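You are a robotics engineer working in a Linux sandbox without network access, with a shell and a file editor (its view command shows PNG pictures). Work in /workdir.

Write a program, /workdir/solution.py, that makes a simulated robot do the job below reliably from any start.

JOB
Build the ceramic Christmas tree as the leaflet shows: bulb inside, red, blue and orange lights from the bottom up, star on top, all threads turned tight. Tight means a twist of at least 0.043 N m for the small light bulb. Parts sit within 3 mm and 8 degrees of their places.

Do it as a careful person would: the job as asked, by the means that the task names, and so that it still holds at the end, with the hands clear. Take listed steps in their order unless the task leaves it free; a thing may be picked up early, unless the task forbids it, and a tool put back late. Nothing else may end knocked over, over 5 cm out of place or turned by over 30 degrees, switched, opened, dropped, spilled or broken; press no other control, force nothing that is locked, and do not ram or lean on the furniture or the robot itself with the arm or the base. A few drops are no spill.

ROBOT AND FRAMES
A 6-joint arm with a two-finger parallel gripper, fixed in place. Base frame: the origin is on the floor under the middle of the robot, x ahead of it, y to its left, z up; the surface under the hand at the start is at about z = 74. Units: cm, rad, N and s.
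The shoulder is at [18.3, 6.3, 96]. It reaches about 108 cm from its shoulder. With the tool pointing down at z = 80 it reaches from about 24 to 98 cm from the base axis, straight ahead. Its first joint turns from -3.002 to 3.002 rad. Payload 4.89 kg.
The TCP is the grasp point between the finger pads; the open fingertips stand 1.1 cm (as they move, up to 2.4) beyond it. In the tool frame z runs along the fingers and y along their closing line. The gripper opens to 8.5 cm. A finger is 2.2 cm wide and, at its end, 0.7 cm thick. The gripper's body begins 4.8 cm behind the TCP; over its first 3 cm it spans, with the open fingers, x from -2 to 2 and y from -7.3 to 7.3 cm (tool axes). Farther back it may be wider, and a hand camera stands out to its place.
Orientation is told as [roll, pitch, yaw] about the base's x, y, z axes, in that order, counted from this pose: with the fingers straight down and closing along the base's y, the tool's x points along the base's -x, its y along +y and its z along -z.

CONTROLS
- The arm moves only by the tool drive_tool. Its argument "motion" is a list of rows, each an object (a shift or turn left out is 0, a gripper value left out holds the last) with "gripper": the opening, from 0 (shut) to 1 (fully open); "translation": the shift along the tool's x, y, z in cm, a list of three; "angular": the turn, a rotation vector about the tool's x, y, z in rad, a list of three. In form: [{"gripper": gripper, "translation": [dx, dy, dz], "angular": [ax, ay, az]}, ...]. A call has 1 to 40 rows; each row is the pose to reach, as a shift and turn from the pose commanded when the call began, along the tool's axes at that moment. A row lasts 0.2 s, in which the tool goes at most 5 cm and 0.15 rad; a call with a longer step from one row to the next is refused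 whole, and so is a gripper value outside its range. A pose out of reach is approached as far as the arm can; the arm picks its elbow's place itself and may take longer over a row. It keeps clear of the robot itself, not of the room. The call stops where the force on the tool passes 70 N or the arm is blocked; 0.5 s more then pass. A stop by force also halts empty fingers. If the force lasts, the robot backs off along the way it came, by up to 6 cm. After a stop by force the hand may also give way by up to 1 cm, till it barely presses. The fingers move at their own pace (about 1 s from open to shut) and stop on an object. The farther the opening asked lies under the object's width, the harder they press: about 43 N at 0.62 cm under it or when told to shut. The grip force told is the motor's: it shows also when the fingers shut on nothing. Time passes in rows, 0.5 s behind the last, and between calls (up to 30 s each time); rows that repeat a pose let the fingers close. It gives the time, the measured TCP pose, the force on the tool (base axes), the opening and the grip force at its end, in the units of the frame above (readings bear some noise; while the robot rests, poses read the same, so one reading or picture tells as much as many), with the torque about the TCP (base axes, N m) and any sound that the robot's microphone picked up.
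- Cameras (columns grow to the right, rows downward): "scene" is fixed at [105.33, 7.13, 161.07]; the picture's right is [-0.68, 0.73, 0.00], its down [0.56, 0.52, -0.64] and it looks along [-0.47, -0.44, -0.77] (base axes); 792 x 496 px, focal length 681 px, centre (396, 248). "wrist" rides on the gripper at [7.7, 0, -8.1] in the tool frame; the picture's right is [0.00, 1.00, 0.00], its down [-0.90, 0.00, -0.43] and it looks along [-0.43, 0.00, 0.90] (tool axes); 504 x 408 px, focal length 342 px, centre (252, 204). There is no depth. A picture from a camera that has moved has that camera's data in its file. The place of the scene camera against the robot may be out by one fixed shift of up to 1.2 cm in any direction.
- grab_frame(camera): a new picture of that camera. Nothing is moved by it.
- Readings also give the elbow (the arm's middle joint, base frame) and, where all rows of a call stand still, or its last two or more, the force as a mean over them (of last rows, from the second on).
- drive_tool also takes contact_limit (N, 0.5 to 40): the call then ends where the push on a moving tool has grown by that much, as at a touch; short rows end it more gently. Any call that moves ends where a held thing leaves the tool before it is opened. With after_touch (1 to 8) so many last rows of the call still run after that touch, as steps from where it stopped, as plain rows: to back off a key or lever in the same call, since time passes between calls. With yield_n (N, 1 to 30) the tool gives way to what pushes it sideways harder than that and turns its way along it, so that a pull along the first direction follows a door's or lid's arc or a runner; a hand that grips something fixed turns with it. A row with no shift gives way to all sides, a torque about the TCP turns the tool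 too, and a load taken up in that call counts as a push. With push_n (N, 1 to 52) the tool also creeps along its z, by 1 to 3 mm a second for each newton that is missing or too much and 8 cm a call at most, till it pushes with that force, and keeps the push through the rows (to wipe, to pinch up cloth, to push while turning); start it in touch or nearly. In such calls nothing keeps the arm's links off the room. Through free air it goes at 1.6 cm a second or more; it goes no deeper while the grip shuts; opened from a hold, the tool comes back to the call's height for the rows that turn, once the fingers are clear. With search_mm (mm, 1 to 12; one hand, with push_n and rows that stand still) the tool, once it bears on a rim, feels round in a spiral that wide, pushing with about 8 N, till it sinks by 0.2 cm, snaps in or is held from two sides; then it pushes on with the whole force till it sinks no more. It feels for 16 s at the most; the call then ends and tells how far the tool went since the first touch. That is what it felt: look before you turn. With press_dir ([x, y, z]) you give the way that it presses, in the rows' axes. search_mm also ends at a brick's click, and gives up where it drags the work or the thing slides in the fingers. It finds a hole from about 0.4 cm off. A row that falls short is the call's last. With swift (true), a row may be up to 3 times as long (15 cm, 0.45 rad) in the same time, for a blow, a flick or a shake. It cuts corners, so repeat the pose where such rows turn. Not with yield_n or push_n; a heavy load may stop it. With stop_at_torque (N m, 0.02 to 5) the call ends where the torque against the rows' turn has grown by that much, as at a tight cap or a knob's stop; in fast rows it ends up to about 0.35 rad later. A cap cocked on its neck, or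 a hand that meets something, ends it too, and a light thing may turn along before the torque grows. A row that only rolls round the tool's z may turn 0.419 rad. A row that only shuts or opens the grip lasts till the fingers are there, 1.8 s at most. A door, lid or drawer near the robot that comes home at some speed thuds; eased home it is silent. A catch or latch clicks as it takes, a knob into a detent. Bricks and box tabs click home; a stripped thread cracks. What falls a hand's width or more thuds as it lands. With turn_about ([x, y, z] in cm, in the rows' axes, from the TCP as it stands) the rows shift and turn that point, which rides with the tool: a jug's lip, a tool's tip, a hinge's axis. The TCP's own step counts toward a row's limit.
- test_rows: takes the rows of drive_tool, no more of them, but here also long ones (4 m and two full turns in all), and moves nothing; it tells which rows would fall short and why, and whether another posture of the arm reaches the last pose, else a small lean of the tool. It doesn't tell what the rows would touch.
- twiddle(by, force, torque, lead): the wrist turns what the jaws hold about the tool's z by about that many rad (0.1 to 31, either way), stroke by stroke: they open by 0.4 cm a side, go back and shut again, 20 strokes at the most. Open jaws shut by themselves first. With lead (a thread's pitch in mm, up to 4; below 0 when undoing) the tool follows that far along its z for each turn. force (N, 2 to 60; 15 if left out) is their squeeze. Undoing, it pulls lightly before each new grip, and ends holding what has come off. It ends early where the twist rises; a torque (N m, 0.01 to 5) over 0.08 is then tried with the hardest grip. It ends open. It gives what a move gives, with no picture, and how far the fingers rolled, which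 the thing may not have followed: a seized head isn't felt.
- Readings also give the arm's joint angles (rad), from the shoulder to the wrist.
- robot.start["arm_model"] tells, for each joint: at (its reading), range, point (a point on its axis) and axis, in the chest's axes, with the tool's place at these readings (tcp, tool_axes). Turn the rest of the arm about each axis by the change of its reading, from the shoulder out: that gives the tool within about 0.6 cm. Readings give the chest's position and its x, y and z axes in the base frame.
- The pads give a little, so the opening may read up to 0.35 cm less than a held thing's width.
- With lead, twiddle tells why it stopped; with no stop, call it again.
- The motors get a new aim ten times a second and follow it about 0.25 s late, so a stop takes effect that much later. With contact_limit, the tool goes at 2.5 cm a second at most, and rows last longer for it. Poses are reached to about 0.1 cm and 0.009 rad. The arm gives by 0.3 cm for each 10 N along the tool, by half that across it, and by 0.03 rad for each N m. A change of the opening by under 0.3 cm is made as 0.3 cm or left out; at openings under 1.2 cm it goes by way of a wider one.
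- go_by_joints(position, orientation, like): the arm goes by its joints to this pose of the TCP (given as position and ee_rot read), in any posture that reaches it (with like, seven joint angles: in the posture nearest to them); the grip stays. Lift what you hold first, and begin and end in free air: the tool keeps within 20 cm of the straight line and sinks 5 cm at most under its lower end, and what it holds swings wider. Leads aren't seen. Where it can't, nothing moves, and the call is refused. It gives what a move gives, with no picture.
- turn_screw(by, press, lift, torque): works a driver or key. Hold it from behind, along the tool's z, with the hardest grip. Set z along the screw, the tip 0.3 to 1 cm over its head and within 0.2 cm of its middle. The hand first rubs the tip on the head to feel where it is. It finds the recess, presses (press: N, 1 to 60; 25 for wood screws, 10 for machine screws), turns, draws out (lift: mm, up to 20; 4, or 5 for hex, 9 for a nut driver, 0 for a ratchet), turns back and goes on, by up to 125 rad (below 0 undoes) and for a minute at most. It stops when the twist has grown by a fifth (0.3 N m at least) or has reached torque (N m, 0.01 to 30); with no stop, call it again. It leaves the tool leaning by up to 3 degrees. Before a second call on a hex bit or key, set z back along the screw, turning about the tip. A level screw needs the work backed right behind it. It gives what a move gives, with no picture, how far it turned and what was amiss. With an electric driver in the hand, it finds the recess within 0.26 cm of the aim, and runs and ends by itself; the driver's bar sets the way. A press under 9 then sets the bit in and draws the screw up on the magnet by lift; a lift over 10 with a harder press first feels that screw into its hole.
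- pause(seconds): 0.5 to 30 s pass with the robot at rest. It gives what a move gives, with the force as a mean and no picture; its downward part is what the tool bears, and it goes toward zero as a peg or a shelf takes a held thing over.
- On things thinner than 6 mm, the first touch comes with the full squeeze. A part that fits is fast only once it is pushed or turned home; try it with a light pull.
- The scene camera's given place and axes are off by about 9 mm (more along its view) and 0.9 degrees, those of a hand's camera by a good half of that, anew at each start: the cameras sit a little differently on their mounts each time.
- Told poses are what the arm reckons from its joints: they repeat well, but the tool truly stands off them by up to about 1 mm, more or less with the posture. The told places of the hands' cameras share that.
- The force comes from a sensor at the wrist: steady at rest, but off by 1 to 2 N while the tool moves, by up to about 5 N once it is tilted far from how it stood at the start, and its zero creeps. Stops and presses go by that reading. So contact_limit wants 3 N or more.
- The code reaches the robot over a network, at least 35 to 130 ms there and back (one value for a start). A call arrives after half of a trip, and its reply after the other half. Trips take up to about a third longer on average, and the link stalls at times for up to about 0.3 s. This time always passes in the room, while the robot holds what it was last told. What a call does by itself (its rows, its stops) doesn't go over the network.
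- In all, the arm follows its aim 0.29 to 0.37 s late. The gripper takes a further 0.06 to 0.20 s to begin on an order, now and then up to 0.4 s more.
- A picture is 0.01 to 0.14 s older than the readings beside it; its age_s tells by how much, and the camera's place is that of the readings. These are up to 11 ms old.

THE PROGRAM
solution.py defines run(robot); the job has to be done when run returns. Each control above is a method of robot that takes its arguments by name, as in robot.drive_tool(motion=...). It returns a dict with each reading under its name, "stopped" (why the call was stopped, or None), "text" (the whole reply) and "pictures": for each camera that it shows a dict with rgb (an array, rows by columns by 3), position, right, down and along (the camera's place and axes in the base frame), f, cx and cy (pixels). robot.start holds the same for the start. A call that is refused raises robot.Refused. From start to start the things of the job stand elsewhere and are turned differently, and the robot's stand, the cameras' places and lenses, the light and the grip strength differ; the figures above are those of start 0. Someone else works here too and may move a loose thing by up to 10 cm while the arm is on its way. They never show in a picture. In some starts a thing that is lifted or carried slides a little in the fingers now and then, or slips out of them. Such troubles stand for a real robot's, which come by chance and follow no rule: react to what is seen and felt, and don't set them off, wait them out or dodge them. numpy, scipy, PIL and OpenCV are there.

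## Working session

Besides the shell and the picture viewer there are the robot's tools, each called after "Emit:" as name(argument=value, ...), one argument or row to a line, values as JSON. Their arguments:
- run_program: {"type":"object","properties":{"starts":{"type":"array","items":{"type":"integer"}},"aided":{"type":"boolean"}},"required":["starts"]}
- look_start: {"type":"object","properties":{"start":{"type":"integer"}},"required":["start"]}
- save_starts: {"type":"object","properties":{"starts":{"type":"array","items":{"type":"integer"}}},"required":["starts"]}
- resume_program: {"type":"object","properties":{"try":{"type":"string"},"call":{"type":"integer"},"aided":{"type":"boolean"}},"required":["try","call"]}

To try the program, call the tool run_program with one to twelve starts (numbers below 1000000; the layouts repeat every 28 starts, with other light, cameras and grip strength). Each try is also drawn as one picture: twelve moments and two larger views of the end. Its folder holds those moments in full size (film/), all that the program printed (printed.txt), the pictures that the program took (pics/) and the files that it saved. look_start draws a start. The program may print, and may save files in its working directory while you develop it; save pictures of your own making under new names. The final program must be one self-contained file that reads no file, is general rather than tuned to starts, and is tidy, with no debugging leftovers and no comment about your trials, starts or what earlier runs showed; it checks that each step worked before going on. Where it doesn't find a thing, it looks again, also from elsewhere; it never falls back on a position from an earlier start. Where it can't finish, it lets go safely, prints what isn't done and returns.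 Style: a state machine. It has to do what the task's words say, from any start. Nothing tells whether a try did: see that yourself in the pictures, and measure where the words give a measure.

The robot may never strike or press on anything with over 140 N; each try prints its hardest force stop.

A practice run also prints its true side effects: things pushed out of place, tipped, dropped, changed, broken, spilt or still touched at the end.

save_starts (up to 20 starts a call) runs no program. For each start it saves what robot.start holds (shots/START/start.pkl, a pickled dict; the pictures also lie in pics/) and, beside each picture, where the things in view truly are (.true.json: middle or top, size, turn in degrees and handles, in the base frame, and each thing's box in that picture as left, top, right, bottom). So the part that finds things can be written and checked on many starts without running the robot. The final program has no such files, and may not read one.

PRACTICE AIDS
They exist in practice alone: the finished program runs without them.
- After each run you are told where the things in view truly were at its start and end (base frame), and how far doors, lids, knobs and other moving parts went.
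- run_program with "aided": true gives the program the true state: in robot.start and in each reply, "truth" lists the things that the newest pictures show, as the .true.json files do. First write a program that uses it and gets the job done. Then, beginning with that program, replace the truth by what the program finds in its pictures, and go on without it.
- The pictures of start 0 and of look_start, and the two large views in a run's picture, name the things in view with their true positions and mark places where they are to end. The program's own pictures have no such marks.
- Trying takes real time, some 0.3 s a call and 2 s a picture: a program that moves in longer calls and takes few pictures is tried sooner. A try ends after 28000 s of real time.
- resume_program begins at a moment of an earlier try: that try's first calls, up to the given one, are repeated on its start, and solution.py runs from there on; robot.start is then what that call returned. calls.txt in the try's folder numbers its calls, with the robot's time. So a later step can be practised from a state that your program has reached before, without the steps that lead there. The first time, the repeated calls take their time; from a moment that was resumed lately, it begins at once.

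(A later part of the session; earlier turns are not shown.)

```bash
cd /workdir; cat src/g_plan.py; sed -n 1,170p src/b_parts.py
```

```text
# ---------------------------------------------------------------------------------------------
# Choosing how to hold a part and where to put the hand
# ---------------------------------------------------------------------------------------------

SPINS = np.arange(32) * np.pi / 16
FRONT_LEANS = (0.12, 0.25, 0.4, 0.6)
LEANS = {"light": (0.4, 0.6, 0.8, 1.0), "star": (0.0, 0.2, 0.4, 0.6, 0.8),
         "tree": (0.0, 0.2, 0.4, 0.6, 0.8, 0.95, 1.1, 1.2), "foot": (0.0, 0.15, 0.3, 0.45, 0.6),
         "bulb": (0.0, 0.3, 0.6), "lying": (0.7, 0.85, 1.0, 1.15)}
SLANTS = (-1.05, -0.87, -0.57, -0.27, 0.0, 0.3, 0.7, 1.0)   # of the hand, to shift a lying part
OVER_BULB = 8.0     # how far above its seat the tree is clear of the bulb


class Hold:
    """A way to hold a part. `lean` is the angle between its axis and the hand's.

    The part sits so far out on the pads that they reach no lower than it has room for. A light
    may instead be held at the pads' `front` edge, which keeps the fingers off the branches. A
    part that lies in a tight spot may be held in one `corner` of the pads (-1 or 1), or at their
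    very ends, so that the hand can be `tipped` to a side. A lying part is raked if the pads meet
    it slantwise or at its points, so that it turns as they close.
    """

    def __init__(self, kind, lean, lying_grip=None, front=False, corner=0, tipped=False):
        self.kind, self.lean, self.tipped = kind, lean, tipped
        self.grip, self.lying = lying_grip or kind.grip, lying_grip is not None
        self.rakes = self.lying and (lying_grip is not kind.lying_grip or kind is STAR)
        self.opening = self.grip.width + (2.0 if kind is TREE else 0.6 if corner or tipped else 1.0)
        self.release = max(self.opening, 6.0 if kind is STAR and self.lying else 0.0)
        slant, room, deepest = lean, kind.room, 1.0
        if self.lying:
            slant = lean - np.copysign(np.pi / 2, lean)
            room = (kind.grip.width / 2 - 0.16) * (0.5 if tipped else 1.0)
            deepest = kind.grip.width / 2 - 0.26
        inset = min(deepest, room / (1.1 * abs(np.sin(slant)) + np.cos(slant)))
        across = 1.1 * (1 - inset) * np.sign(slant)
        if front:
            across, inset = 0.5 * lean - 0.5, 0.55
        if corner:
            across, inset = 0.8 * corner, min(inset, 0.55)
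        closed = kind.grip.width if self.rakes else self.grip.width
        self.contact = np.array([across, 0.0, fingertip(closed) - inset])
        self.pose = Pose(self.contact) @ (self.grip.frame @ Pose(R=hand_axes(0.0, lean))).inverse()

    def depth(self, held, hole):
        """How deep the part can go into a hole before the pads are near its rim."""
        tip = fingertip(self.grip.width)
        edge = held.inverse() @ line([-1.1, 0.0, tip], [1.1, 0.0, tip], 0.1)
        return np.min(edge[norm(edge[:, :2]) < hole.rim, 2] - 0.2, initial=self.kind.stem)

    def spins(self, pose):
        """The part's pose, turned about its axis in each way in which the hand can have it."""
        angles = (0.0, np.pi) if self.kind is STAR else SPINS
        if self.lying:
            flat = bearing(-np.sign(self.lean) * UP @ pose.R) - self.kind.lying_grip.frame.yaw
            angles = flat + np.array([-0.16, -0.11, 0.11, 0.16] if self.tipped else [0.0])
        return [pose @ upright((0.0, 0.0, 0.0), angle) for angle in angles]


class Hole:
    """Where a part goes in."""

    def __init__(self, mouth, radius=None, colour=None, rim=3.0, yaws=SPINS, rise=3.4):
        self.mouth = mouth
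        self.radius = radius    # if it shows as a dark dot
        self.colour = colour    # of what is round it, if it is known by that
        self.rim = rim          # how far out the pads have to stay above the mouth
        self.yaws = yaws        # how the part may be turned in it
        self.rise = rise        # from how far above its place the part goes straight down


class Way:
    """A hand pose with a free, straight way between it and `hand` shifted by `exit`."""

    def __init__(self, place, hand, exit, worth):
        self.place, self.hand, self.exit, self.worth = place, hand, exit, worth

    @property
    def hover(self):
        return self.hand.shifted(self.exit)


def best_way(places, hold, held, obstacles, rise, slanted=False):
    """The roomiest way for the hand with the part, `held` so, at one of these poses; or None."""
    ways = [Way(place, place @ held.inverse(), rise * UP, 0.0) for place in places]
    if slanted:
        slants = [(1.0, 0.8, -0.05)] + [(0.6, 1.5, -0.3)] * hold.lying
        ways += [Way(way.place, way.hand, rise * (up * UP - out * way.hand.axis * [1, 1, 0]), worth)
                 for way in ways for up, out, worth in slants]
    gaps, load = np.full(len(ways), 0.9), Thing(hold.kind, held)
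    for share in (0.0, 1.0, 0.15, 0.3, 0.5, 0.75):
        poses = [way.hand.shifted(share * way.exit) for way in ways]
        found = obstacles.gaps(poses, hold.opening, load if share * rise > 2.2 else None)
        if hold.rakes and slanted and share == 0.0:
            found = np.min([found] + [obstacles.gaps(poses, opening) for opening
                                      in np.arange(hold.kind.grip.width, hold.opening, 1.0)], 0)
        gaps = np.minimum(gaps, found + (0.3 if share == 0.0 else 0.0))
        keep = (found > 0.14) & (Posture(poses).spare > 0.4)
        ways, gaps = [way for way, good in zip(ways, keep) if good], gaps[keep]
        if not ways:
            return None
    posture = Posture([way.hover for way in ways])
    for way, worth in zip(ways, gaps + 0.05 * np.minimum(posture.spare, 5.0)
                          - 0.04 * np.abs(posture.roll)):
        way.worth += worth
    return max(ways, key=lambda way: way.worth)


def way_to_pick(thing, hold, obstacles):
    """The best way to take a part. The tree has to come straight up off its foot."""
    places = hold.spins(thing.pose)
    if thing.kind is TREE and thing.pose.p[2] > obstacles.floor + SEAT_HEIGHT / 2:
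        return best_way(places, hold, hold.pose, obstacles, OVER_BULB)
    return best_way(places, hold, hold.pose, obstacles, 5.5, slanted=True)


def way_to_hole(hole, hold, held, obstacles):
    """The best way to put the part upright into a hole."""
    places = [upright(hole.mouth - hold.depth(held, hole) * UP, yaw) for yaw in hole.yaws]
    return best_way(places, hold, held, obstacles, hole.rise)


def holds_for(thing):
    """The holds with which a part can be taken as it is and then stood upright."""
    kind, name = thing.kind, thing.kind.name.split()[-1]
    if thing.lies:
        leans = [np.pi / 2] if kind is STAR else LEANS["lying"]
        return [Hold(kind, lean, kind.lying_grip) for lean in leans]
    holds = [Hold(kind, lean, front=True) for lean in FRONT_LEANS if name == "light"]
    return holds + [Hold(kind, lean) for lean in LEANS[name]]


def shifting_holds(kind, grip):
    """The holds with which a lying part can be taken and laid down elsewhere."""
    holds = [Hold(kind, side * (np.pi / 2 + slant), grip) for side in (-1, 1) for slant in SLANTS]
    for lean in (np.pi / 2, -np.pi / 2):
        holds += [Hold(kind, lean, grip, corner=corner) for corner in (-1, 1)]
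        holds += [Hold(kind, lean * share, grip, tipped=True) for share in (0.8, 1.0, 1.2)
                  if kind is not STAR and grip is kind.lying_grip]
    return holds


def raking_holds(kind):
    """Holds that close slantwise on a lying part, so that the fingers can run along a wall."""
    holds = []
    for angle in np.arange(12) * np.pi / 12:
        frame = Pose(kind.spot * UP, kind.lying_grip.frame.R @ rotation([angle, 0.0, 0.0]))
        across = (frame.inverse() @ kind.surface)[:, 1]
        middle = Pose([0.0, (across.min() + across.max()) / 2, 0.0])
        holds += shifting_holds(kind, Grip(frame @ middle, np.ptp(across)))
    return holds


def lean_worth(hold):
    """A moderate lean lets the camera see the end of a light and keeps the pads well on it."""
    if hold.rakes:
        return -0.3 * abs(abs(hold.lean) - np.pi / 2) - 0.1 * hold.grip.width
    if hold.lying:
        return -0.45 * abs(abs(hold.lean) - 0.8)
    return -0.45 * abs(hold.lean - 0.3 * (hold.kind in LIGHTS.values()))


def best_hold(holds, *way_finders):
    """The hold for which all these functions find the best ways, with its worth; or None."""
    best = None
    for hold in holds:
        worths = []
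        for find in way_finders:
            way = find(hold)
            if way is None:
                break
            worths.append(way.worth)
        else:
            worth = min(worths) + 0.2 * np.mean(worths) + lean_worth(hold)
            if best is None or worth > best[1]:
                best = hold, worth
    return best


def easy_to_take(thing, obstacles):
    """Whether the hand has ample room to take a part so that it can be stood upright."""
    holds = [max(holds_for(thing), key=lean_worth)] if thing.lies else holds_for(thing)
    ways = (way_to_pick(thing, hold, obstacles) for hold in holds)
    return any(way and way.worth > 0.5 and abs(Posture([way.hand]).roll[0]) < 2.0 for way in ways)


def collar_of(foot, yaws=SPINS):
    """The collar on the foot, which the tree goes over."""
    return Hole(foot @ ((SEAT_HEIGHT + TREE.stem) * UP), yaws=yaws, rise=OVER_BULB)


def hole_of(tree, place):
    """The hole at a numbered place of the tree. The star stands in line with two red lights."""
    if place == TOP:
        return Hole(tree @ (TREE_HEIGHT * UP), yaws=tree.yaw + np.arange(4) * np.pi / 2)
    mouth = tree @ SOCKETS[place][1]
    return Hole(mouth, SOCKET_RADIUS, rim=0.5,
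                yaws=bearing(tree.p - mouth) + np.linspace(-0.3, 0.3, 7))


class Planner:
    """Judges places and orders before the arm is sent there."""

    CLEARING = 11.6     # loose parts this near the tree's axis are in its way

    def __init__(self, world):
        self.world = world

    def fixed(self, *extra):
        """Obstacles as they will be once the parts have been taken from where they are."""
        world = self.world
        lights = [thing for thing in world.loose if thing.kind is not STAR]
        return world.obstacles(lights + [world.foot, world.tree, world.bulb], extra)

    def tree_worth(self, pose):
        """How well the hand gets at the worst place of a tree that stands so; None if not."""
        tree, worst = Thing(TREE, pose), np.inf
        places = sorted(PLACES, key=lambda place: -apart(seat(pose, place).spot, ARM_BASE))
        obstacles = self.fixed(tree)
        for place in places:
            found = best_hold(holds_for(seat(pose, place))[:4], lambda hold: way_to_hole(
                hole_of(pose, place), hold, hold.pose, obstacles))
            if found is None:
                return None
            worst = min(worst, found[1])
        return worst

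    def tree_yaws(self, site):
        """Yaws (within a quarter turn) at which a tree on this site can be finished, best first."""
        yaws = np.arange(6) * np.pi / 12
        worths = [self.tree_worth(upright(site + SEAT_HEIGHT * UP, yaw)) for yaw in yaws]
        return sorted(((worth, yaw) for worth, yaw in zip(worths, yaws) if worth is not None),
                      reverse=True)

    def can_screw(self, site):
        """Whether the upright hand can turn freely over a bulb in a foot on this site."""
        world = self.world
        outward = bearing(site - ARM_BASE)
        hands = [Pose(site + height * UP, hand_axes(outward + turn))
                 for height in (8.5, 14.0) for turn in np.linspace(-2.4, 2.4, 13)]
        obstacles = world.obstacles([world.foot, world.bulb])
        return obstacles.gaps(hands, 4.0).min() > 0.6 and Posture(hands).spare.min() > 1.0

    def in_the_way(self, site):
        """The lights (and a fallen star) that are too near a site, or lie on the foot."""
        world = self.world
        return [thing for thing in world.loose
                if (thing.kind in LIGHTS.values() or thing.kind is STAR and thing.lies)
                and (apart(thing.spot, site) < self.CLEARING
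                     or apart(thing.spot, world.foot.pose.p) < FOOT_RADIUS)]

    def choose_site(self):
        """Where the tree is to be built: where the foot stands, unless that is out of reach."""
        world = self.world
        here = world.foot.pose.p
        lights = [thing for thing in world.loose if thing.kind in LIGHTS.values()]
        spots = world.free_spots(FOOT_RADIUS + 2.0, lights + [world.foot, world.bulb])
        tall = np.vstack([thing.surface for thing in world.things() if thing.kind in (STAR, TREE)])
        spots = spots[cKDTree(tall[:, :2]).query(spots[:, :2])[0] > TREE_RADIUS + 3.0]
        spots = spots[(apart(spots, ARM_BASE) < 84.0) & (apart(spots, here) > 2.5)]
        costs = apart(spots, here) + [3.0 * len(self.in_the_way(spot)) for spot in spots]
        tried = []
        for site in [here, *spots[np.argsort(costs)]]:
            if len(tried) > 40 or any(apart(site, other) < 2.5 for other in tried):
                continue
            tried.append(site)
            if self.can_screw(site):
                yaws = self.tree_yaws(site)
                if len(yaws) >= 2 and yaws[0][0] > 0.6:
                    return site.copy()
        raise Setback("there is no place at which the hand gets at all sides of the tree")

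    def way_to_rest(self, thing, hold, held, site):
        """A way to put a part down, the same way up, on a free spot where it is easy to take."""
        world, kind = self.world, thing.kind
        spots = world.free_spots(11.0 if kind.weight else 4.5)
        if site is not None and kind is not FOOT:
            spots = spots[apart(spots, site) > (21.0 if kind is TREE else 15.0)]
        costs = (np.abs(apart(spots, ARM_BASE) - 60.0) + 0.3 * apart(spots, thing.spot)
                 + 2.0 * np.maximum(24.0 - world.fence.depth(spots), 0.0)
                 + 2.0 * np.maximum(9.0 - depth_within(world.corners, spots), 0.0))
        obstacles = world.obstacles([thing])
        for spot in spots[np.argsort(costs)][:90:3]:
            shift = spot - np.r_[thing.spot[:2], thing.surface[:, 2].min()]
            places = [thing.pose.turned(rotation(turn * UP), thing.spot).shifted(shift)
                      for turn in SPINS[::2]]
            if best_way(places, hold, held, obstacles, 5.0) is None:
                continue
            places = [place for place in places if easy_to_take(Thing(kind, place), obstacles)]
            way = best_way(places, hold, held, obstacles, 5.0) if places else None
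            if way is not None:
                return way
        return None

    def free_board_holes(self):
        world = self.world
        return [Hole(mouth, BOARD_HOLE_RADIUS) for mouth in world.board.pose @ BOARD_HOLES
                if all(apart(mouth, thing.spot) > 2.5 for thing in world.loose)]

    def next_light(self, colour):
        """(light, hold, place) for the next light of a colour; hold and place may be None."""
        world = self.world
        lights = [thing for thing in world.loose if thing.kind is LIGHTS[colour]]
        places = [place for place, socket in enumerate(SOCKETS)
                  if socket[0] == colour and place not in world.fitted]
        if len(lights) < len(places):
            raise Setback(f"a {colour} light is not to be seen")
        holds, everything = holds_for(seat(world.tree.pose, places[0])), world.obstacles()
        to_socket = {place: {hold: way_to_hole(hole_of(world.tree.pose, place), hold, hold.pose,
                                               everything) for hold in holds} for place in places}
        table = {}
        for light in lights:
            around = world.obstacles([light])
            to_light = {hold: None if light.lies else way_to_pick(light, hold, around)
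                        for hold in holds}
            for place in places:
                table[light, place] = best_hold(holds, to_light.get, to_socket[place].get)
        order = max(itertools.permutations(lights, len(places)), key=lambda order: sum(
            -5.0 if table[pair] is None else table[pair][1] for pair in zip(order, places)))
        pairs = [pair for pair in zip(order, places) if table[pair] is not None]
        if not pairs:
            return order[0], None, None
        light, place = max(pairs, key=lambda pair: table[pair][1])
        return light, table[light, place][0], place


# ---------------------------------------------------------------------------------------------
# The parts. Each has its origin at its lower end and its z axis upward, as it is when built in.
# ---------------------------------------------------------------------------------------------

# Where the pads take a part: they close along the y axis of `frame`, till they are `width` apart.
Grip = collections.namedtuple("Grip", "frame width")


class Kind:
    """What a part looks like, what room it takes and how it is held."""

    def __init__(self, name, surface, outline=(), colour=None, spot=0.0, area=(0.0, 0.0),
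                 grip_at=0.0, width=0.0, lying_grip=None, room=2.0, squeeze=9.0, balls=(),
                 stem=0.0, weight=0.0):
        self.name = name
        self.surface = surface      # points on its surface
        self.outline = outline      # convex pieces as (corner points, colour)
        self.colour = colour        # the colour by which it is found
        self.spot = spot            # height of the middle of that colour
        self.area = area            # least and most of that colour that a camera sees, cm^2
        self.grip = Grip(Pose(grip_at * UP), width)     # for when it stands
        self.lying_grip = lying_grip
        self.room = room            # how far below its grip the pads may reach
        self.squeeze = squeeze      # how far under its width the fingers are asked to close
        self.balls = np.array(balls, float).reshape(-1, 4)  # spheres that cover it when carried
        self.stem = stem            # length of the end that goes into a hole
        self.weight = weight
        self.firm = max(weight + 1.5, 4.0)      # the push with which it is set down


class Thing:
    """A part at a place."""

    def __init__(self, kind, pose):
        self.kind = kind
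        self.pose = pose

    @property
    def spot(self):
        return self.pose @ (self.kind.spot * UP)

    @property
    def surface(self):
        return self.pose @ self.kind.surface

    @property
    def lies(self):
        return self.pose.tilt > 0.9


def light_kind(colour):
    stem = [(0.2, 0.0), (0.24, 0.1), (0.24, 1.2)]
    head = [(0.52, 1.15), (0.6, 1.6), (0.63, 2.1), (0.58, 2.6), (0.42, 3.15), (0.22, 3.58),
            (0.04, 3.8)]
    return Kind(colour + " light", shell(stem + head, 0.35),
                [(rings(head), colour), (rings(stem), colour)], colour, spot=2.15,
                area=(0.5, 4.6), grip_at=2.15, width=1.28, room=0.75, squeeze=0.53, stem=1.15,
                lying_grip=Grip(Pose(2.3 * UP), 1.28),
                balls=[(0, 0, 0.3, 0.3), (0, 0, 0.8, 0.3), (0, 0, 1.8, 0.7), (0, 0, 3.0, 0.7)])


def bulb_kind():
    thread = [(0.23, 0.02), (0.5, 0.3), (0.54, 0.6), (0.54, 1.6)]
    glass = [(0.57, 1.63), (0.94, 2.2), (1.06, 2.65), (1.11, 3.1), (1.11, 3.5), (1.03, 4.0),
             (0.93, 4.38), (0.59, 4.92), (0.1, 5.16)]
    return Kind("bulb", shell(thread + glass, 0.4),
                [(rings(glass), "white"), (rings(thread), "brass")], "white", spot=3.3,
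                area=(2.5, 10.0), grip_at=3.15, width=2.2, squeeze=0.35, stem=0.9,
                lying_grip=Grip(Pose(3.3 * UP), 2.2),
                balls=[(0, 0, 0.6, 0.65), (0, 0, 1.4, 0.7), (0, 0, 2.8, 1.2), (0, 0, 4.0, 1.2)])


def star_kind():
    """The star is flat in its own x-z plane. When it lies, it is held by its two lowest points."""
    middle = 4.2 * UP
    stalk = [(0.5, 1.2), (0.6, 1.5), (0.6, 2.6), (0.35, 3.3)]
    pin = [(0.22, 0.0), (0.27, 0.1), (0.27, 1.25)]
    hub = [middle + [0.0, 0.55, 0.0], middle - [0.0, 0.55, 0.0]]

    def corner(step, radius):
        return middle + radius * np.array([np.sin(step * np.pi / 5), 0, np.cos(step * np.pi / 5)])

    rays = [np.array([corner(k - 1, 1.05), corner(k, 2.5), corner(k + 1, 1.05)] + hub)
            for k in range(0, 10, 2)]
    edges = [line(ray[1], other, 0.4) for ray in rays for other in ray]
    return Kind("star", np.vstack(edges + [shell(pin + stalk, 0.4)]),
                [(piece, "yellow") for piece in rays + [rings(stalk), rings(pin)]], "yellow",
                spot=3.7, area=(1.5, 12.0), grip_at=2.35, width=1.2, room=0.7, squeeze=0.6,
                lying_grip=Grip(upright(2.55 * UP, np.pi / 2), 2.94), stem=1.25,
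                balls=[(0, 0, 0.35, 0.35), (0, 0, 1.8, 0.7), (0, 0, 4.2, 2.5)])


SEAT_HEIGHT = 3.55      # the foot's shoulder, which the tree stands on
SOCKET_HEIGHT = 5.7     # rim of the bulb's socket
THREAD_LENGTH = 1.6     # how deep the bulb sits when it is screwed home
FOOT_RADIUS = 7.2


def foot_kind():
    body = [(7.1, 0.0), (FOOT_RADIUS, 0.9), (6.0, SEAT_HEIGHT)]
    top = [(3.35, SEAT_HEIGHT), (3.1, 4.7), (2.8, 4.7), (2.8, 3.6)]
    socket = [(1.2, 3.6), (1.2, SOCKET_HEIGHT)]
    balls = [(*point, 1.4) for radius in (2.0, 4.0, 6.0) for point in ring(radius, 1.4, 18)]
    return Kind("foot", shell(body + top + socket + [(0.7, SOCKET_HEIGHT)], 0.5),
                [(rings(body), "white"), (rings(socket), "dark")],
                grip_at=5.1, room=0.7, width=2.4, weight=8.5, balls=balls)


TREE_HEIGHT = 19.9
TREE_RADIUS = 9.4
TIERS = {"red": (8.27, 3.6, 0.0), "blue": (6.28, 8.64, np.pi / 8),
         "orange": (4.38, 13.24, np.pi / 4)}   # radius, height and bearing of the first socket
SOCKETS = [(colour, radius * level(angle + k * np.pi / 2) + z * UP)
           for colour, (radius, z, angle) in TIERS.items() for k in range(4)]
SOCKET_MOUTHS = np.array([mouth for _, mouth in SOCKETS])
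SOCKET_RADIUS = 0.42


def tree_kind():
    """Four cones of eight branches each, every other one turned by half a branch."""
    surface = [shell([(1.3, 16.4), (1.3, TREE_HEIGHT), (0.6, TREE_HEIGHT)], 0.45)]
    for tier, (radius, low, high) in enumerate([(TREE_RADIUS, 0.0, 5.2), (7.35, 4.8, 10.0),
                                                (5.4, 9.5, 14.4), (3.2, 14.0, 16.8)]):
        for z in line([low], [high], 0.4)[:, 0]:
            corners = ring(radius - max(z - low - 0.9, 0.0) / 1.08, z, 16)
            corners[1 - tier % 2::2, :2] *= 0.79
            surface += [line(a, b, 0.45)[1:] for a, b in zip(corners, np.roll(corners, 1, 0))]
    surface += [place + shell([(0.8, -2.5), (0.75, 0.05)], 0.5) for _, place in SOCKETS]
    neck = rings([(1.28, 17.3), (1.28, 19.7), (1.1, TREE_HEIGHT)])
    crown = rings([(2.7, 15.2), (1.35, 17.5)])
    balls = [(*point, 2.2) for point in ring(7.4, 2.0, 16)]
    balls += [(0, 0, 6.5, 6.5), (0, 0, 11.0, 5.5), (0, 0, 2.0, 2.0)]
    return Kind("tree", np.vstack(surface), [(neck, "green"), (crown, "green")],
                grip_at=18.9, width=2.64, balls=balls, stem=1.15, weight=5.8)


WOOD_HEIGHT = 2.0
BOARD_HOLES = np.array([[x, y, WOOD_HEIGHT] for x in (-6.75, -2.25, 2.25, 6.75)
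                        for y in (-5.0, 0.0, 5.0)])
BOARD_HOLE_RADIUS = 0.35
LEAFLET_SLOPE = np.array([0.0, np.cos(1.08), np.sin(1.08)])
LEAFLET_TREES = [(13.1, 4.1), (0.0, 4.0), (-13.2, 12.6), (0.0, 12.6), (13.2, 11.5), (13.2, 21.0)]
LEAFLET_BLANKS = [(x, up) for x in (-18.5, -6.6, 6.6, 19.0) for up in (4.0, 12.6)]


def on_leaflet(across, up):
    return np.array([across, 0.0, 0.0]) + up * LEAFLET_SLOPE


LEAFLET_FACE = np.vstack([line(on_leaflet(x, 0.0), on_leaflet(x, 30.0), 0.75)
                          for x in np.linspace(-21.0, 21.0, 57)])


def leaflet_kind():
    """Its origin is the middle of the lower edge; it leans back along its own y."""
    stand = [line([x, y, 0.0], [x, y, 1.8 * min(y, 14.0)], 2.0)
             for x in (-21.0, 21.0) for y in np.arange(2.0, 20.0, 2.0)]
    corners = np.array([on_leaflet(x, up) for x in (-21.0, 21.0) for up in (0.0, 29.7)])
    return Kind("leaflet", np.vstack([LEAFLET_FACE] + stand), [(corners, "white")])


LIGHTS = {colour: light_kind(colour) for colour in TIERS}
BULB, STAR, FOOT, TREE = bulb_kind(), star_kind(), foot_kind(), tree_kind()
SMALL_KINDS = [*LIGHTS.values(), BULB, STAR]
BOARD = Kind("board", slab(17.9, 14.3, WOOD_HEIGHT))
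BLOCK = Kind("block", slab(6.0, 6.0, WOOD_HEIGHT), [(slab(6.0, 6.0, WOOD_HEIGHT, 6.0), "wood")])
LEAFLET = leaflet_kind()
```

```bash
cd /workdir; cat src/f_world.py
```

```text
# ---------------------------------------------------------------------------------------------
# What stands where
# ---------------------------------------------------------------------------------------------

TABLE_HEIGHT = 74.0     # a first guess; it is measured on the board
TALLEST = 30.0          # nothing on the table is taller
REACH = 110.0
TOP = len(SOCKETS)      # the star's place, numbered after the sockets
PLACES = range(TOP + 1)


def seat(tree, place):
    """The kind of part that belongs at a numbered place on the tree, and its pose there."""
    if place == TOP:
        return Thing(STAR, tree @ Pose((TREE_HEIGHT - STAR.stem) * UP))
    colour, socket = SOCKETS[place]
    return Thing(LIGHTS[colour], tree @ Pose(socket - LIGHTS[colour].stem * UP))


class World:
    """What is known of the table and the things on it."""

    def __init__(self):
        self.table = TABLE_HEIGHT
        self.corners = None     # of the table top
        self.stand = (ARM_BASE + ring(25.0, 0.0))[:, :2]    # round the room that the robot takes
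        self.fence = None
        self.leaflet = self.board = self.foot = self.tree = None
        self.blocks = []
        self.loose = []         # lights, bulb and star that are not built in
        self.bulb = None        # the bulb, once it is in its socket
        self.bulb_tight = False
        self.fitted = set()     # the places on the tree that have their part

    @property
    def tree_on_foot(self):
        return self.tree is not None and self.tree.pose.p[2] > self.table + SEAT_HEIGHT / 2

    @property
    def rectangle(self):
        """The corners of the least rectangle round the table top, as far as it is traced."""
        return cv2.boxPoints(cv2.minAreaRect(np.float32(self.corners))).astype(float)

    def things(self, without=()):
        """All that is on the table but these; the parts on the tree go with it."""
        things = [self.leaflet, self.board, self.foot, self.tree, self.bulb]
        things = [thing for thing in things + self.blocks + self.loose
                  if thing is not None and thing not in without]
        if self.tree in things:
            things += [seat(self.tree.pose, place) for place in self.fitted]
        return things

    def remove(self, thing):
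        self.loose = [other for other in self.loose if other is not thing]
        self.foot, self.tree, self.bulb = (None if other is thing else other
                                           for other in (self.foot, self.tree, self.bulb))

    def put(self, thing):
        if thing.kind is FOOT:
            self.foot = thing
        elif thing.kind is TREE:
            self.tree = thing
        else:
            self.loose.append(thing)

    def move_tree(self, pose):
        """Take a new measure of the tree, turned by the quarter that keeps its places' numbers."""
        if self.tree is None:
            self.tree = Thing(TREE, pose)
        quarters = np.round(wrap(self.tree.pose.yaw - pose.yaw) / (np.pi / 2))
        self.tree.pose = pose @ upright((0.0, 0.0, 0.0), quarters * np.pi / 2)

    def obstacles(self, without=(), extra=()):
        things = self.things(without) + list(extra)
        return Obstacles(np.vstack([thing.surface for thing in things]), self.table, self.fence)

    def around(self, thing):
        """The obstacles for taking a thing: all but itself and what is inside it."""
        inside = thing.kind is FOOT or (thing.kind is TREE and self.tree_on_foot)
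        return self.obstacles([thing, self.foot, self.bulb] if inside else [thing])

    def headroom(self):
        """Obstacles for as long as the places of the things are not known."""
        return Obstacles(ARM_BASE[None], self.table + TALLEST - 2.5, self.fence)

    def on_table(self, points, margin=0.0):
        return depth_within(self.corners, points) > margin

    def free_spots(self, radius, without=()):
        """Points of the table top that have this much free room round them."""
        spots = np.stack(np.meshgrid(*map(np.arange, self.corners.min(0), self.corners.max(0),
                                          (1.5, 1.5)), [self.table]), -1).reshape(-1, 3)
        taken = np.vstack([thing.surface for thing in self.things(without)])
        free = cKDTree(taken[:, :2]).query(spots[:, :2])[0] > radius
        return spots[free & self.on_table(spots, radius + 1.0)]

    def trace_table(self, pictures):
        everywhere = ARM_BASE[:2] + 1.25 * REACH * np.array([[-0.5, -1.0], [1.0, 1.0]])
        corners = Chart(pictures, self.table, everywhere).outline()
        if corners is None or len(corners) < 3:
            raise Setback("the table is not in view")
        self.corners = corners
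        self.draw_fence(4.0)

    def draw_fence(self, margin):
        """Walls may stand anywhere but over the table and between its front and the robot."""
        sides = np.vstack([ConvexHull(shape).equations for shape in (self.corners, self.rectangle)])
        facing = sides[sides @ [*ARM_BASE[:2], 1.0] > 0]
        edges = [self.corners[self.corners @ side[:2] + side[2] > -10.0] for side in facing]
        front = max(edges, key=lambda edge: norm(np.ptp(edge, axis=0)), default=self.stand)
        self.fence = Fence(self.corners, np.vstack([front, self.stand]), margin)

    def settled(self, kind, pose):
        """A measured pose, put right by the fact that the part stands or lies on something."""
        spot = pose @ (kind.spot * UP)
        if pose.tilt < 0.3 and pose.p[2] < self.table + 0.45:
            return upright((spot[0], spot[1], self.table), pose.yaw)
        if pose.tilt < 0.2 and self.in_hole(Thing(kind, pose)):
            return upright((spot[0], spot[1], self.table + WOOD_HEIGHT - kind.stem), pose.yaw)
        for height in self.table + kind.grip.width / 2 + np.array([0.0, WOOD_HEIGHT]):
            if pose.tilt > 1.2 and -1.0 < spot[2] - height < kind.grip.width / 2:
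                axis = pose.axis * [1.0, 1.0, kind in LIGHTS.values()]
                return pose.turned(swing(pose.axis, axis), spot).shifted((height - spot[2]) * UP)
        return pose

    def in_hole(self, thing):
        """Whether the stem of a small part is in a hole of the board or of a block."""
        mouths = [*(self.board.pose @ BOARD_HOLES),
                  *(block.pose @ (WOOD_HEIGHT * UP) for block in self.blocks)]
        return norm(np.array(mouths) - thing.pose @ (thing.kind.stem * UP)).min() < 0.45

    def perched(self):
        """Lights that lean on something, and may fall at a touch."""
        return [thing for thing in self.loose if thing.kind in LIGHTS.values()
                and 0.1 < thing.pose.tilt < 0.9 and not self.in_hole(thing)]

    def may_be_loose(self, kind, place):
        """Whether a small part that is not built in can be at this place."""
        if not self.on_table(place) or norm(self.leaflet.pose @ LEAFLET_FACE - place).min() < 0.9:
            return False
        if kind is BULB:
            return not self.bulb_tight and place[2] < self.table + 7.0
        if self.tree is not None and apart(place, self.tree.pose.p) < TREE_RADIUS + 2.0:
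            *lights, star = (norm(seat(self.tree.pose, index).spot - place) for index in PLACES)
            return min(lights) > 0.7 and star > 1.5
        return place[2] < self.table + 8.0

    def find_loose(self, pictures):
        """The small parts that two or more of the pictures show anywhere but in their places."""
        found = []
        for kind in SMALL_KINDS:
            for place, views in triangulate(kind, pictures, self.table, self.table + TALLEST):
                if (self.may_be_loose(kind, place)
                        and all(norm(place - other.spot) > 1.1 for other in found)):
                    pose, share = measure_small(kind, place, views, self.table)
                    if share > (0.65 if kind in LIGHTS.values() and len(views) < 4 else 0.5):
                        found.append(Thing(kind, self.settled(kind, pose)))
        return found

    def missing(self):
        """The kinds of small parts of which fewer are known than the tree needs."""
        needed = collections.Counter([BULB] + [seat(Pose(), place).kind for place in PLACES])
        return list(needed - collections.Counter(thing.kind for thing in self.things()))


def in_frame(pose, points):
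    """Which points the hand camera shows well from this tool pose, with the fingers open."""
    local = (pose @ WRIST_CAMERA).inverse() @ points
    across, down = np.abs(local[:, 0]) / local[:, 2], local[:, 1] / local[:, 2]
    return ((local[:, 2] > 0) & (norm(local) < 66.0) & (across < 0.68) & (down > -0.54)
            & ((down < 0.12) | ((across < 0.28) & (down < 0.5))))


def look_at(target, distance, heading, lean):
    """The tool pose from which the hand camera has the target just above the fingers."""
    camera = Pose(R=hand_axes(heading, lean)) @ WRIST_CAMERA
    return Pose(target - camera @ (distance * unit([0.0, -0.1, 1.0])), hand_axes(heading, lean))


class Scout:
    """Takes the pictures from which the world is known."""

    def __init__(self, arm, world):
        self.arm, self.world = arm, world
        self.chance = np.random.default_rng(1)      # so that each new look is from elsewhere
        self.calibrated = False
        self.overviews = []     # the pictures from which the table is traced

    def leave_start(self):
        """Trace the table from afar, and draw the arm in from wherever a wall may be."""
        arm, world = self.arm, self.world
        self.overviews = [arm.scene_picture()]
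        arm.scene_camera.balance(self.overviews)
        world.trace_table(self.overviews)
        arm.move(self.place_above(arm.aim), 2.5)
        parts = np.vstack([arm.pose.p, Posture([arm.pose]).links[0]])
        world.stand = np.vstack([world.stand, *(parts[:, None] + ring(8.0, 0.0, 8))[..., :2]])
        world.draw_fence(4.0)

    def place_above(self, axes):
        """A pose over everything on the table, drawn in as far as reach and walls ask for."""
        here, inward = self.arm.pose.p, -level(Posture([self.arm.pose]).pan[0])
        top = np.r_[here[:2], max(here[2], self.world.table + TALLEST + 5.0)]
        goals = [Pose(top + step * inward, axes)
                 for step in np.arange(0.0, max(apart(here, ARM_BASE) - 32.0, 1.0), 2.0)]
        gaps = self.world.headroom().gaps(goals, FULL_OPENING)
        return goals[np.argmax(np.minimum(gaps, 1.5) + np.minimum(Posture(goals).spare, 1.0))]

    def rise(self):
        """Go up to above everything on the table."""
        arm, world = self.arm, self.world
        if arm.pose.p[2] > world.table + TALLEST + 4.5:
            return
        goal = self.place_above(hand_axes(bearing(arm.pose.p - ARM_BASE)))
        if world.board is None or find_path(arm.pose, goal, world.obstacles(), arm.opening) is None:
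            arm.move(self.place_above(arm.aim), 0.5, touch=10.0)
        else:
            arm.travel(goal, world.obstacles())

    def sweep(self):
        """Pictures from above that show each part of the table from several sides."""
        arm, world = self.arm, self.world
        scene, pictures, poses = arm.scene_picture(), [], []
        for _ in range(14):
            pose = self.next_overview(poses)
            if pose is None:
                break
            if not arm.try_travel(pose, world.headroom(), FULL_OPENING):
                world.draw_fence(2.0)
                continue
            poses.append(pose)
            pictures.append(arm.picture())
            if not self.calibrated:
                arm.camera.balance(pictures)
            if len(self.overviews) < 40:
                self.overviews.append(pictures[-1])
                world.trace_table(self.overviews)
        world.draw_fence(1.0)
        return scene, pictures

    def next_overview(self, poses):
        """The tool pose that adds most to what these show of the table; None if none adds much."""
        world, whole, uniform = self.world, self.world.rectangle, self.chance.uniform
        spots = np.c_[uniform(whole.min(0), whole.max(0), (900, 2)), np.full(900, world.table)]
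        spots = spots[(depth_within(whole, spots) > 0.0) & (apart(spots, ARM_BASE) < REACH)]
        spots[::4, 2] += TREE_HEIGHT
        counts = sum((in_frame(pose, spots) for pose in poses), np.zeros(len(spots), int))
        worth = np.interp(counts, [0, 1, 2, 3], [1.0, 1.0, 0.5, 0.0]) / len(spots)
        worth[~world.on_table(spots, -3.0)] *= 5.0      # corners that have not been traced

        places = ARM_BASE + uniform(-90.0, 90.0, (6000, 3))
        places[:, 2] = world.table + TALLEST + uniform(4.0, 11.0, len(places))
        places = places[(world.fence.depth(places) > 4.0) & (apart(places, ARM_BASE) > 35.0)]
        options = [Pose(place, hand_axes(uniform(-np.pi, np.pi), uniform(-0.4, 0.45)))
                   for place in places]
        eyes = [(pose @ WRIST_CAMERA).p for pose in poses]
        options = [pose for pose, gap in zip(options, world.headroom().gaps(options, FULL_OPENING))
                   if gap > 2.9 and all(apart((pose @ WRIST_CAMERA).p, eye) > 14.0 for eye in eyes)]
        gains, here = [worth @ in_frame(pose, spots) for pose in options], station(self.arm.pose)
        if not options or max(gains) < 0.035:
            return None
        return max(zip(options, gains), key=lambda option: option[1] * (
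            1.0 - 0.003 * effort(station(option[0]), here)))[0]

    def circle(self, target, distance, count, radius=1.5, variety=0.6, obstacles=None):
        """Pictures of a thing of this radius from sides that are `variety` rad apart."""
        arm, obstacles = self.arm, obstacles or self.world.obstacles()
        ranges = self.chance.uniform(1.0, 1.9, 700)
        options = [look_at(target, distance * factor, self.chance.uniform(-np.pi, np.pi),
                           self.chance.uniform(-0.45, 0.6)) for factor in ranges]
        eyes = np.array([(pose @ WRIST_CAMERA).p for pose in options])
        usable = obstacles.gaps(options, FULL_OPENING, raised=2.5) > 2.0
        usable[usable] = obstacles.in_sight(eyes[usable], target, radius)
        options = [pose for pose, good in zip(options, usable) if good]
        if len(options) < count:
            raise Setback("no place to look from")
        stations, sights = np.array([station(pose) for pose in options]), eyes[usable] - target
        drawback = 0.4 * ranges[usable]
        drawback += np.maximum(angle_between(sights, UP) - 0.75, 0.0)
        novelty, chosen = np.full(len(options), variety), []
        for _ in range(count):
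            last = stations[chosen[-1]] if chosen else station(arm.pose)
            chosen.append(np.argmax(novelty - drawback - 0.003 * effort(stations, last)))
            turn = np.abs(stations[:, 3] - stations[chosen[-1], 3]) if count > 4 else 0.0
            novelty = np.minimum(novelty, angle_between(sights, sights[chosen[-1]]) + 0.25 * turn)
        pictures = []
        while chosen:
            chosen.sort(key=lambda index: -effort(stations[index], station(arm.pose)))
            if arm.try_travel(options[chosen.pop()], obstacles, FULL_OPENING):
                pictures.append(arm.picture())
        if len(pictures) < max(count - 1, 2):
            raise Setback("no free way to a place to look from")
        return pictures

    def survey(self):
        """Find everything anew."""
        world = self.world
        if world.corners is None:
            self.leave_start()
        self.rise()
        scene, pictures = self.sweep()
        rough = self.find(TREE, Chart([scene] + pictures, world.table, world.corners), [0.0])
        pictures += self.circle(rough.pose.p + 10.0 * UP, 32.0, 2, obstacles=world.headroom())
        self.find_large(Chart(pictures, world.table, world.corners))
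        if not self.calibrated:
            pictures += self.calibrate()
        for thing in [world.leaflet] + world.blocks:
            thing.pose = measure_flat(thing, pictures, 1.5 * ON_TABLE, 9.0)[0]
        world.board.pose = measure_board(world.board.pose, pictures)[0]
        world.loose = world.find_loose(pictures)
        if world.tree_on_foot or world.fitted:
            self.inspect_tree()
        if not world.tree_on_foot:
            self.inspect_foot()
        self.search(pictures)

    def search(self, pictures):
        """Look from other places, and under the branches, for as long as a part is missing."""
        world = self.world
        for _ in range(2):
            if not world.missing():
                return
            log('missing', [kind.name for kind in world.missing()])
            pictures += self.sweep()[1]
            for spot in world.foot.pose @ ring(FOOT_RADIUS + 1.2, 1.0, 6):
                with contextlib.suppress(Setback):
                    pictures += self.circle(spot, 22.0, 2)
            world.loose = [thing for thing in world.find_loose(pictures)
                           if thing.kind is not BULB or world.bulb is None]

    @staticmethod
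    def find(kind, chart, yaws, avoid=()):
        pose, score = chart.search(kind, yaws, avoid)
        if score < (0.3 if kind is TREE else 0.5):
            raise Setback(f"the {kind.name} is not to be seen")
        return Thing(kind, pose)

    def find_large(self, chart):
        world = self.world
        rough = self.find(TREE, chart, [0.0]).pose.p
        views = [picture for picture in chart.pictures if picture.shows(rough + 8.0 * UP)]
        heights = [world.table] + [world.table + SEAT_HEIGHT] * world.bulb_tight
        pose, count = measure_tree(rough, heights, views)
        if count < 7:
            raise Setback("the tree is not to be seen standing")
        world.move_tree(pose)
        treeless = Chart(chart.pictures, world.table, world.corners, world.tree)
        world.leaflet = self.find(LEAFLET, treeless, np.arange(0.0, 2 * np.pi, 0.04))
        if not world.tree_on_foot:
            world.foot = self.find(FOOT, chart, [0.0])
        elif apart(world.foot.pose.p, pose.p) > 3.5:
            world.foot.pose = upright((*pose.p[:2], world.table))
        board = self.find(BOARD, chart, np.arange(0.0, np.pi, 0.06))
        world.board, world.blocks = board, []
        avoid = [(board.pose @ [x, 0.0, 0.0], 9.0) for x in (-2.0, 2.0)]
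        for _ in range(2):
            pose, score = chart.search(BLOCK, np.arange(0.0, np.pi / 2, 0.13), avoid)
            world.blocks += [Thing(BLOCK, pose)] * int(score > 0.5)
            avoid.append((pose.p, 5.5))

    def calibrate(self):
        """Learn how the hand camera sits, and the height of the table, from the board."""
        world, camera = self.world, self.arm.camera
        unknown = [Thing(STAR, block.pose.shifted(0.8 * UP)) for block in world.blocks]
        pictures = self.circle(world.board.pose @ (WOOD_HEIGHT * UP), 22.0, 7, variety=1.5,
                               obstacles=world.obstacles(extra=unknown))
        pose, self.calibrated = calibrate(camera, world.board.pose, pictures)
        if not self.calibrated:
            camera.mount = Pose()
            raise Setback("the holes of the board do not fit the pictures")
        for thing in [world.leaflet, world.foot] + world.blocks:
            thing.pose.p[2] = pose.p[2]
        world.board.pose, world.table = pose, pose.p[2]
        return pictures

    def inspect(self, thing):
        """Measure a loose part, and its neighbours, from near by; False if it has moved."""
        world, before = self.world, thing.spot
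        others = [other for other in world.loose + [world.bulb] if other not in (None, thing)]
        fresh = [seen for seen in world.find_loose(self.circle(before, 17.0, 2, 3.2, 0.55))
                 if not any(other.kind is seen.kind and norm(other.spot - seen.spot) < 1.2
                            for other in others)]
        same = min((seen for seen in fresh if seen.kind is thing.kind), default=None,
                   key=lambda seen: norm(seen.spot - before))
        if same is None:
            raise Setback(f"the {thing.kind.name} is not where it was")
        thing.pose = same.pose
        world.loose += [seen for seen in fresh if seen is not same and seen.kind is not BULB]
        return norm(thing.spot - before) < 1.0

    def inspect_foot(self):
        """Measure the foot, and see whether the bulb is in its socket."""
        world = self.world
        pictures = self.circle(world.foot.pose @ (SOCKET_HEIGHT * UP), 20.0, 3, radius=5.5)
        for reach in (14.0, 36.0):
            rough = Thing(FOOT, measure_flat(world.foot, pictures, reach=reach)[0])
            pose, share = measure_flat(rough, pictures, reach=5.0)
            if share > 0.5:
                break
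        else:
            raise Setback("the foot is not where it was")
        world.foot.pose = pose
        if socket_is_empty(world.foot.pose, pictures):
            world.bulb, world.bulb_tight = None, False
        else:
            depth = THREAD_LENGTH if world.bulb_tight else BULB.stem
            world.bulb = Thing(BULB, world.foot.pose @ Pose((SOCKET_HEIGHT - depth) * UP))
            world.loose = [thing for thing in world.loose if thing.kind is not BULB]

    def inspect_star(self):
        """Measure the star on the top of the tree."""
        place = seat(self.world.tree.pose, TOP)
        pose, share = measure_small(STAR, place.spot, self.circle(place.spot, 17.0, 2, 4.0, 0.7),
                                    place.pose.p[2])
        if share < 0.5:
            raise Setback("the star is not on the tree")
        return Thing(STAR, pose)

    def inspect_tree(self):
        """Measure the tree, and see which of its places have their part."""
        world = self.world
        known, in_work = world.tree.pose, world.tree_on_foot or world.fitted
        pictures = self.circle(known @ (12.0 * UP), 27.0, 4 if in_work else 2,
                               radius=19.0, variety=0.9)
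        pose, count = measure_tree(known.p, [known.p[2]], pictures, 1.5)
        if count < 3 * len(pictures):
            raise Setback("the tree is not where it was")
        world.move_tree(pose)
        if in_work:
            self.count_parts(pictures)

    def count_parts(self, pictures):
        """Judge each place of the tree by the pictures in which nothing hides it."""
        world = self.world
        parts = [seat(world.tree.pose, place) for place in PLACES]
        for place, part in enumerate(parts):
            others = [world.tree] + [parts[other] for other in world.fitted - {place}]
            screen = Obstacles(np.vstack([thing.surface for thing in others]), world.table, None)
            views = [picture for picture in pictures if picture.shows(part.spot, 20)
                     and screen.in_sight(picture.pose.p, part.spot, 0.7)[0]]
            stray = any(norm(thing.spot - part.spot) < 1.6 for thing in world.loose)
            if stray or (views and not shows_colour(part, views)):
                world.fitted.discard(place)
            elif views:
                world.fitted.add(place)
```

```bash
cd /workdir; grep -n "def grip_frame" -A12 src/*.py; grep -n "def ring" -A6 src/*.py; cat dev/ed.py; cat dev/build.py; grep -h "^insert\|insert " runs/045_*/log.txt | grep -v "miss \[0. 0.\]" | head -30
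```

```text
src/e_find.py:189:def grip_frame(point, hand):
src/e_find.py-190-    """Axes at the grip of a held part: level along the pads, across them, and up."""
src/e_find.py-191-    along = unit(np.cross(hand.R[:, 1], UP))
src/e_find.py-192-    return Pose(point, np.c_[along, np.cross(UP, along), UP])
src/e_find.py-193-
src/e_find.py-194-
src/e_find.py-195-def measure_held_tree(taken, frame, picture):
src/e_find.py-196-    """The pose of the tree that was `taken` so, from its neck and the sockets in view."""
src/e_find.py-197-    def share(colour, radius):
src/e_find.py-198-        points = sockets[:, :, None] + ring(radius, 0.0, 8)
src/e_find.py-199-        return picture.lookup(picture.mask(colour), picture.project(points)).mean(2)
src/e_find.py-200-
src/e_find.py-201-    guesses = [taken @ upright(-slide * UP, yaw) for slide in np.arange(-0.2, 2.4, 0.1)
src/a_geometry.py:132:def ring(radius, z, count=28):
src/a_geometry.py-133-    angles = np.arange(count) * 2 * np.pi / count
src/a_geometry.py-134-    return np.c_[radius * np.cos(angles), radius * np.sin(angles), np.full(count, z)]
src/a_geometry.py-135-
src/a_geometry.py-136-
src/a_geometry.py:137:def rings(profile):
src/a_geometry.py-138-    """Corner points of the solid of revolution with this (radius, z) profile."""
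src/a_geometry.py-139-    return np.vstack([ring(radius, z) for radius, z in profile])
src/a_geometry.py-140-
src/a_geometry.py-141-
src/a_geometry.py-142-def shell(profile, spacing):
src/a_geometry.py-143-    """Points spread over the surface of a solid of revolution."""
def sub(p,*pairs):
    p='/workdir/src/'+p; s=open(p).read()
    for a,b in pairs:
        assert s.count(a)==1,(p,a,s.count(a))
        s=s.replace(a,b)
    open(p,'w').write(s)
def between(p,a,b,new):
    p='/workdir/src/'+p; s=open(p).read(); assert s.count(a)==1,(a,s.count(a))
    i=s.index(a); j=s.index(b,i+1) if b else len(s); open(p,'w').write(s[:i]+new+s[j:])
"""build.py [tail.py] : concatenates src parts (and a dev tail) into solution.py; without tails the log lines are left out"""
import glob,sys,re
text=''.join(open(f).read() for f in sorted(glob.glob('/workdir/src/[a-z]_*.py')))
if len(sys.argv)==1: text=re.sub(r'(?m)^ *log\(.*\n','',text)
for t in sys.argv[1:]: text+='\n\n'+open(t).read()
open('/workdir/solution.py','w').write(text.rstrip('\n')+'\n')
compile(text,'solution','exec'); print(len(text.split('\n')),'lines')
[392] insert blue light lean 0.25 miss [0.17 0.  ] sunk 0.11/1.15 now [ 0.15 -0.06] tilt 0.01
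[398] insert blue light lean 0.25 miss [0.   0.17] sunk 1.35/1.15 now [0.01 0.16] tilt 0.00
[531] insert orange light lean 0.12 miss [0.17 0.  ] sunk 0.22/1.15 now [0.17 0.02] tilt 0.00
[536] insert orange light lean 0.12 miss [0.   0.17] sunk 1.43/1.15 now [-0.02  0.21] tilt 0.01
[629] insert orange light lean 0.12 miss [0.17 0.  ] sunk 0.23/1.15 now [ 0.24 -0.1 ] tilt 0.00
[636] insert orange light lean 0.12 miss [0.   0.17] sunk 1.42/1.15 now [-0.03  0.2 ] tilt 0.00
[202] insert red light lean 0.25 miss [0.17 0.  ] sunk 0.22/1.15 now [0.19 0.08] tilt 0.00
[207] insert red light lean 0.25 miss [0.   0.17] sunk 1.28/1.15 now [0.02 0.2 ] tilt 0.00
```

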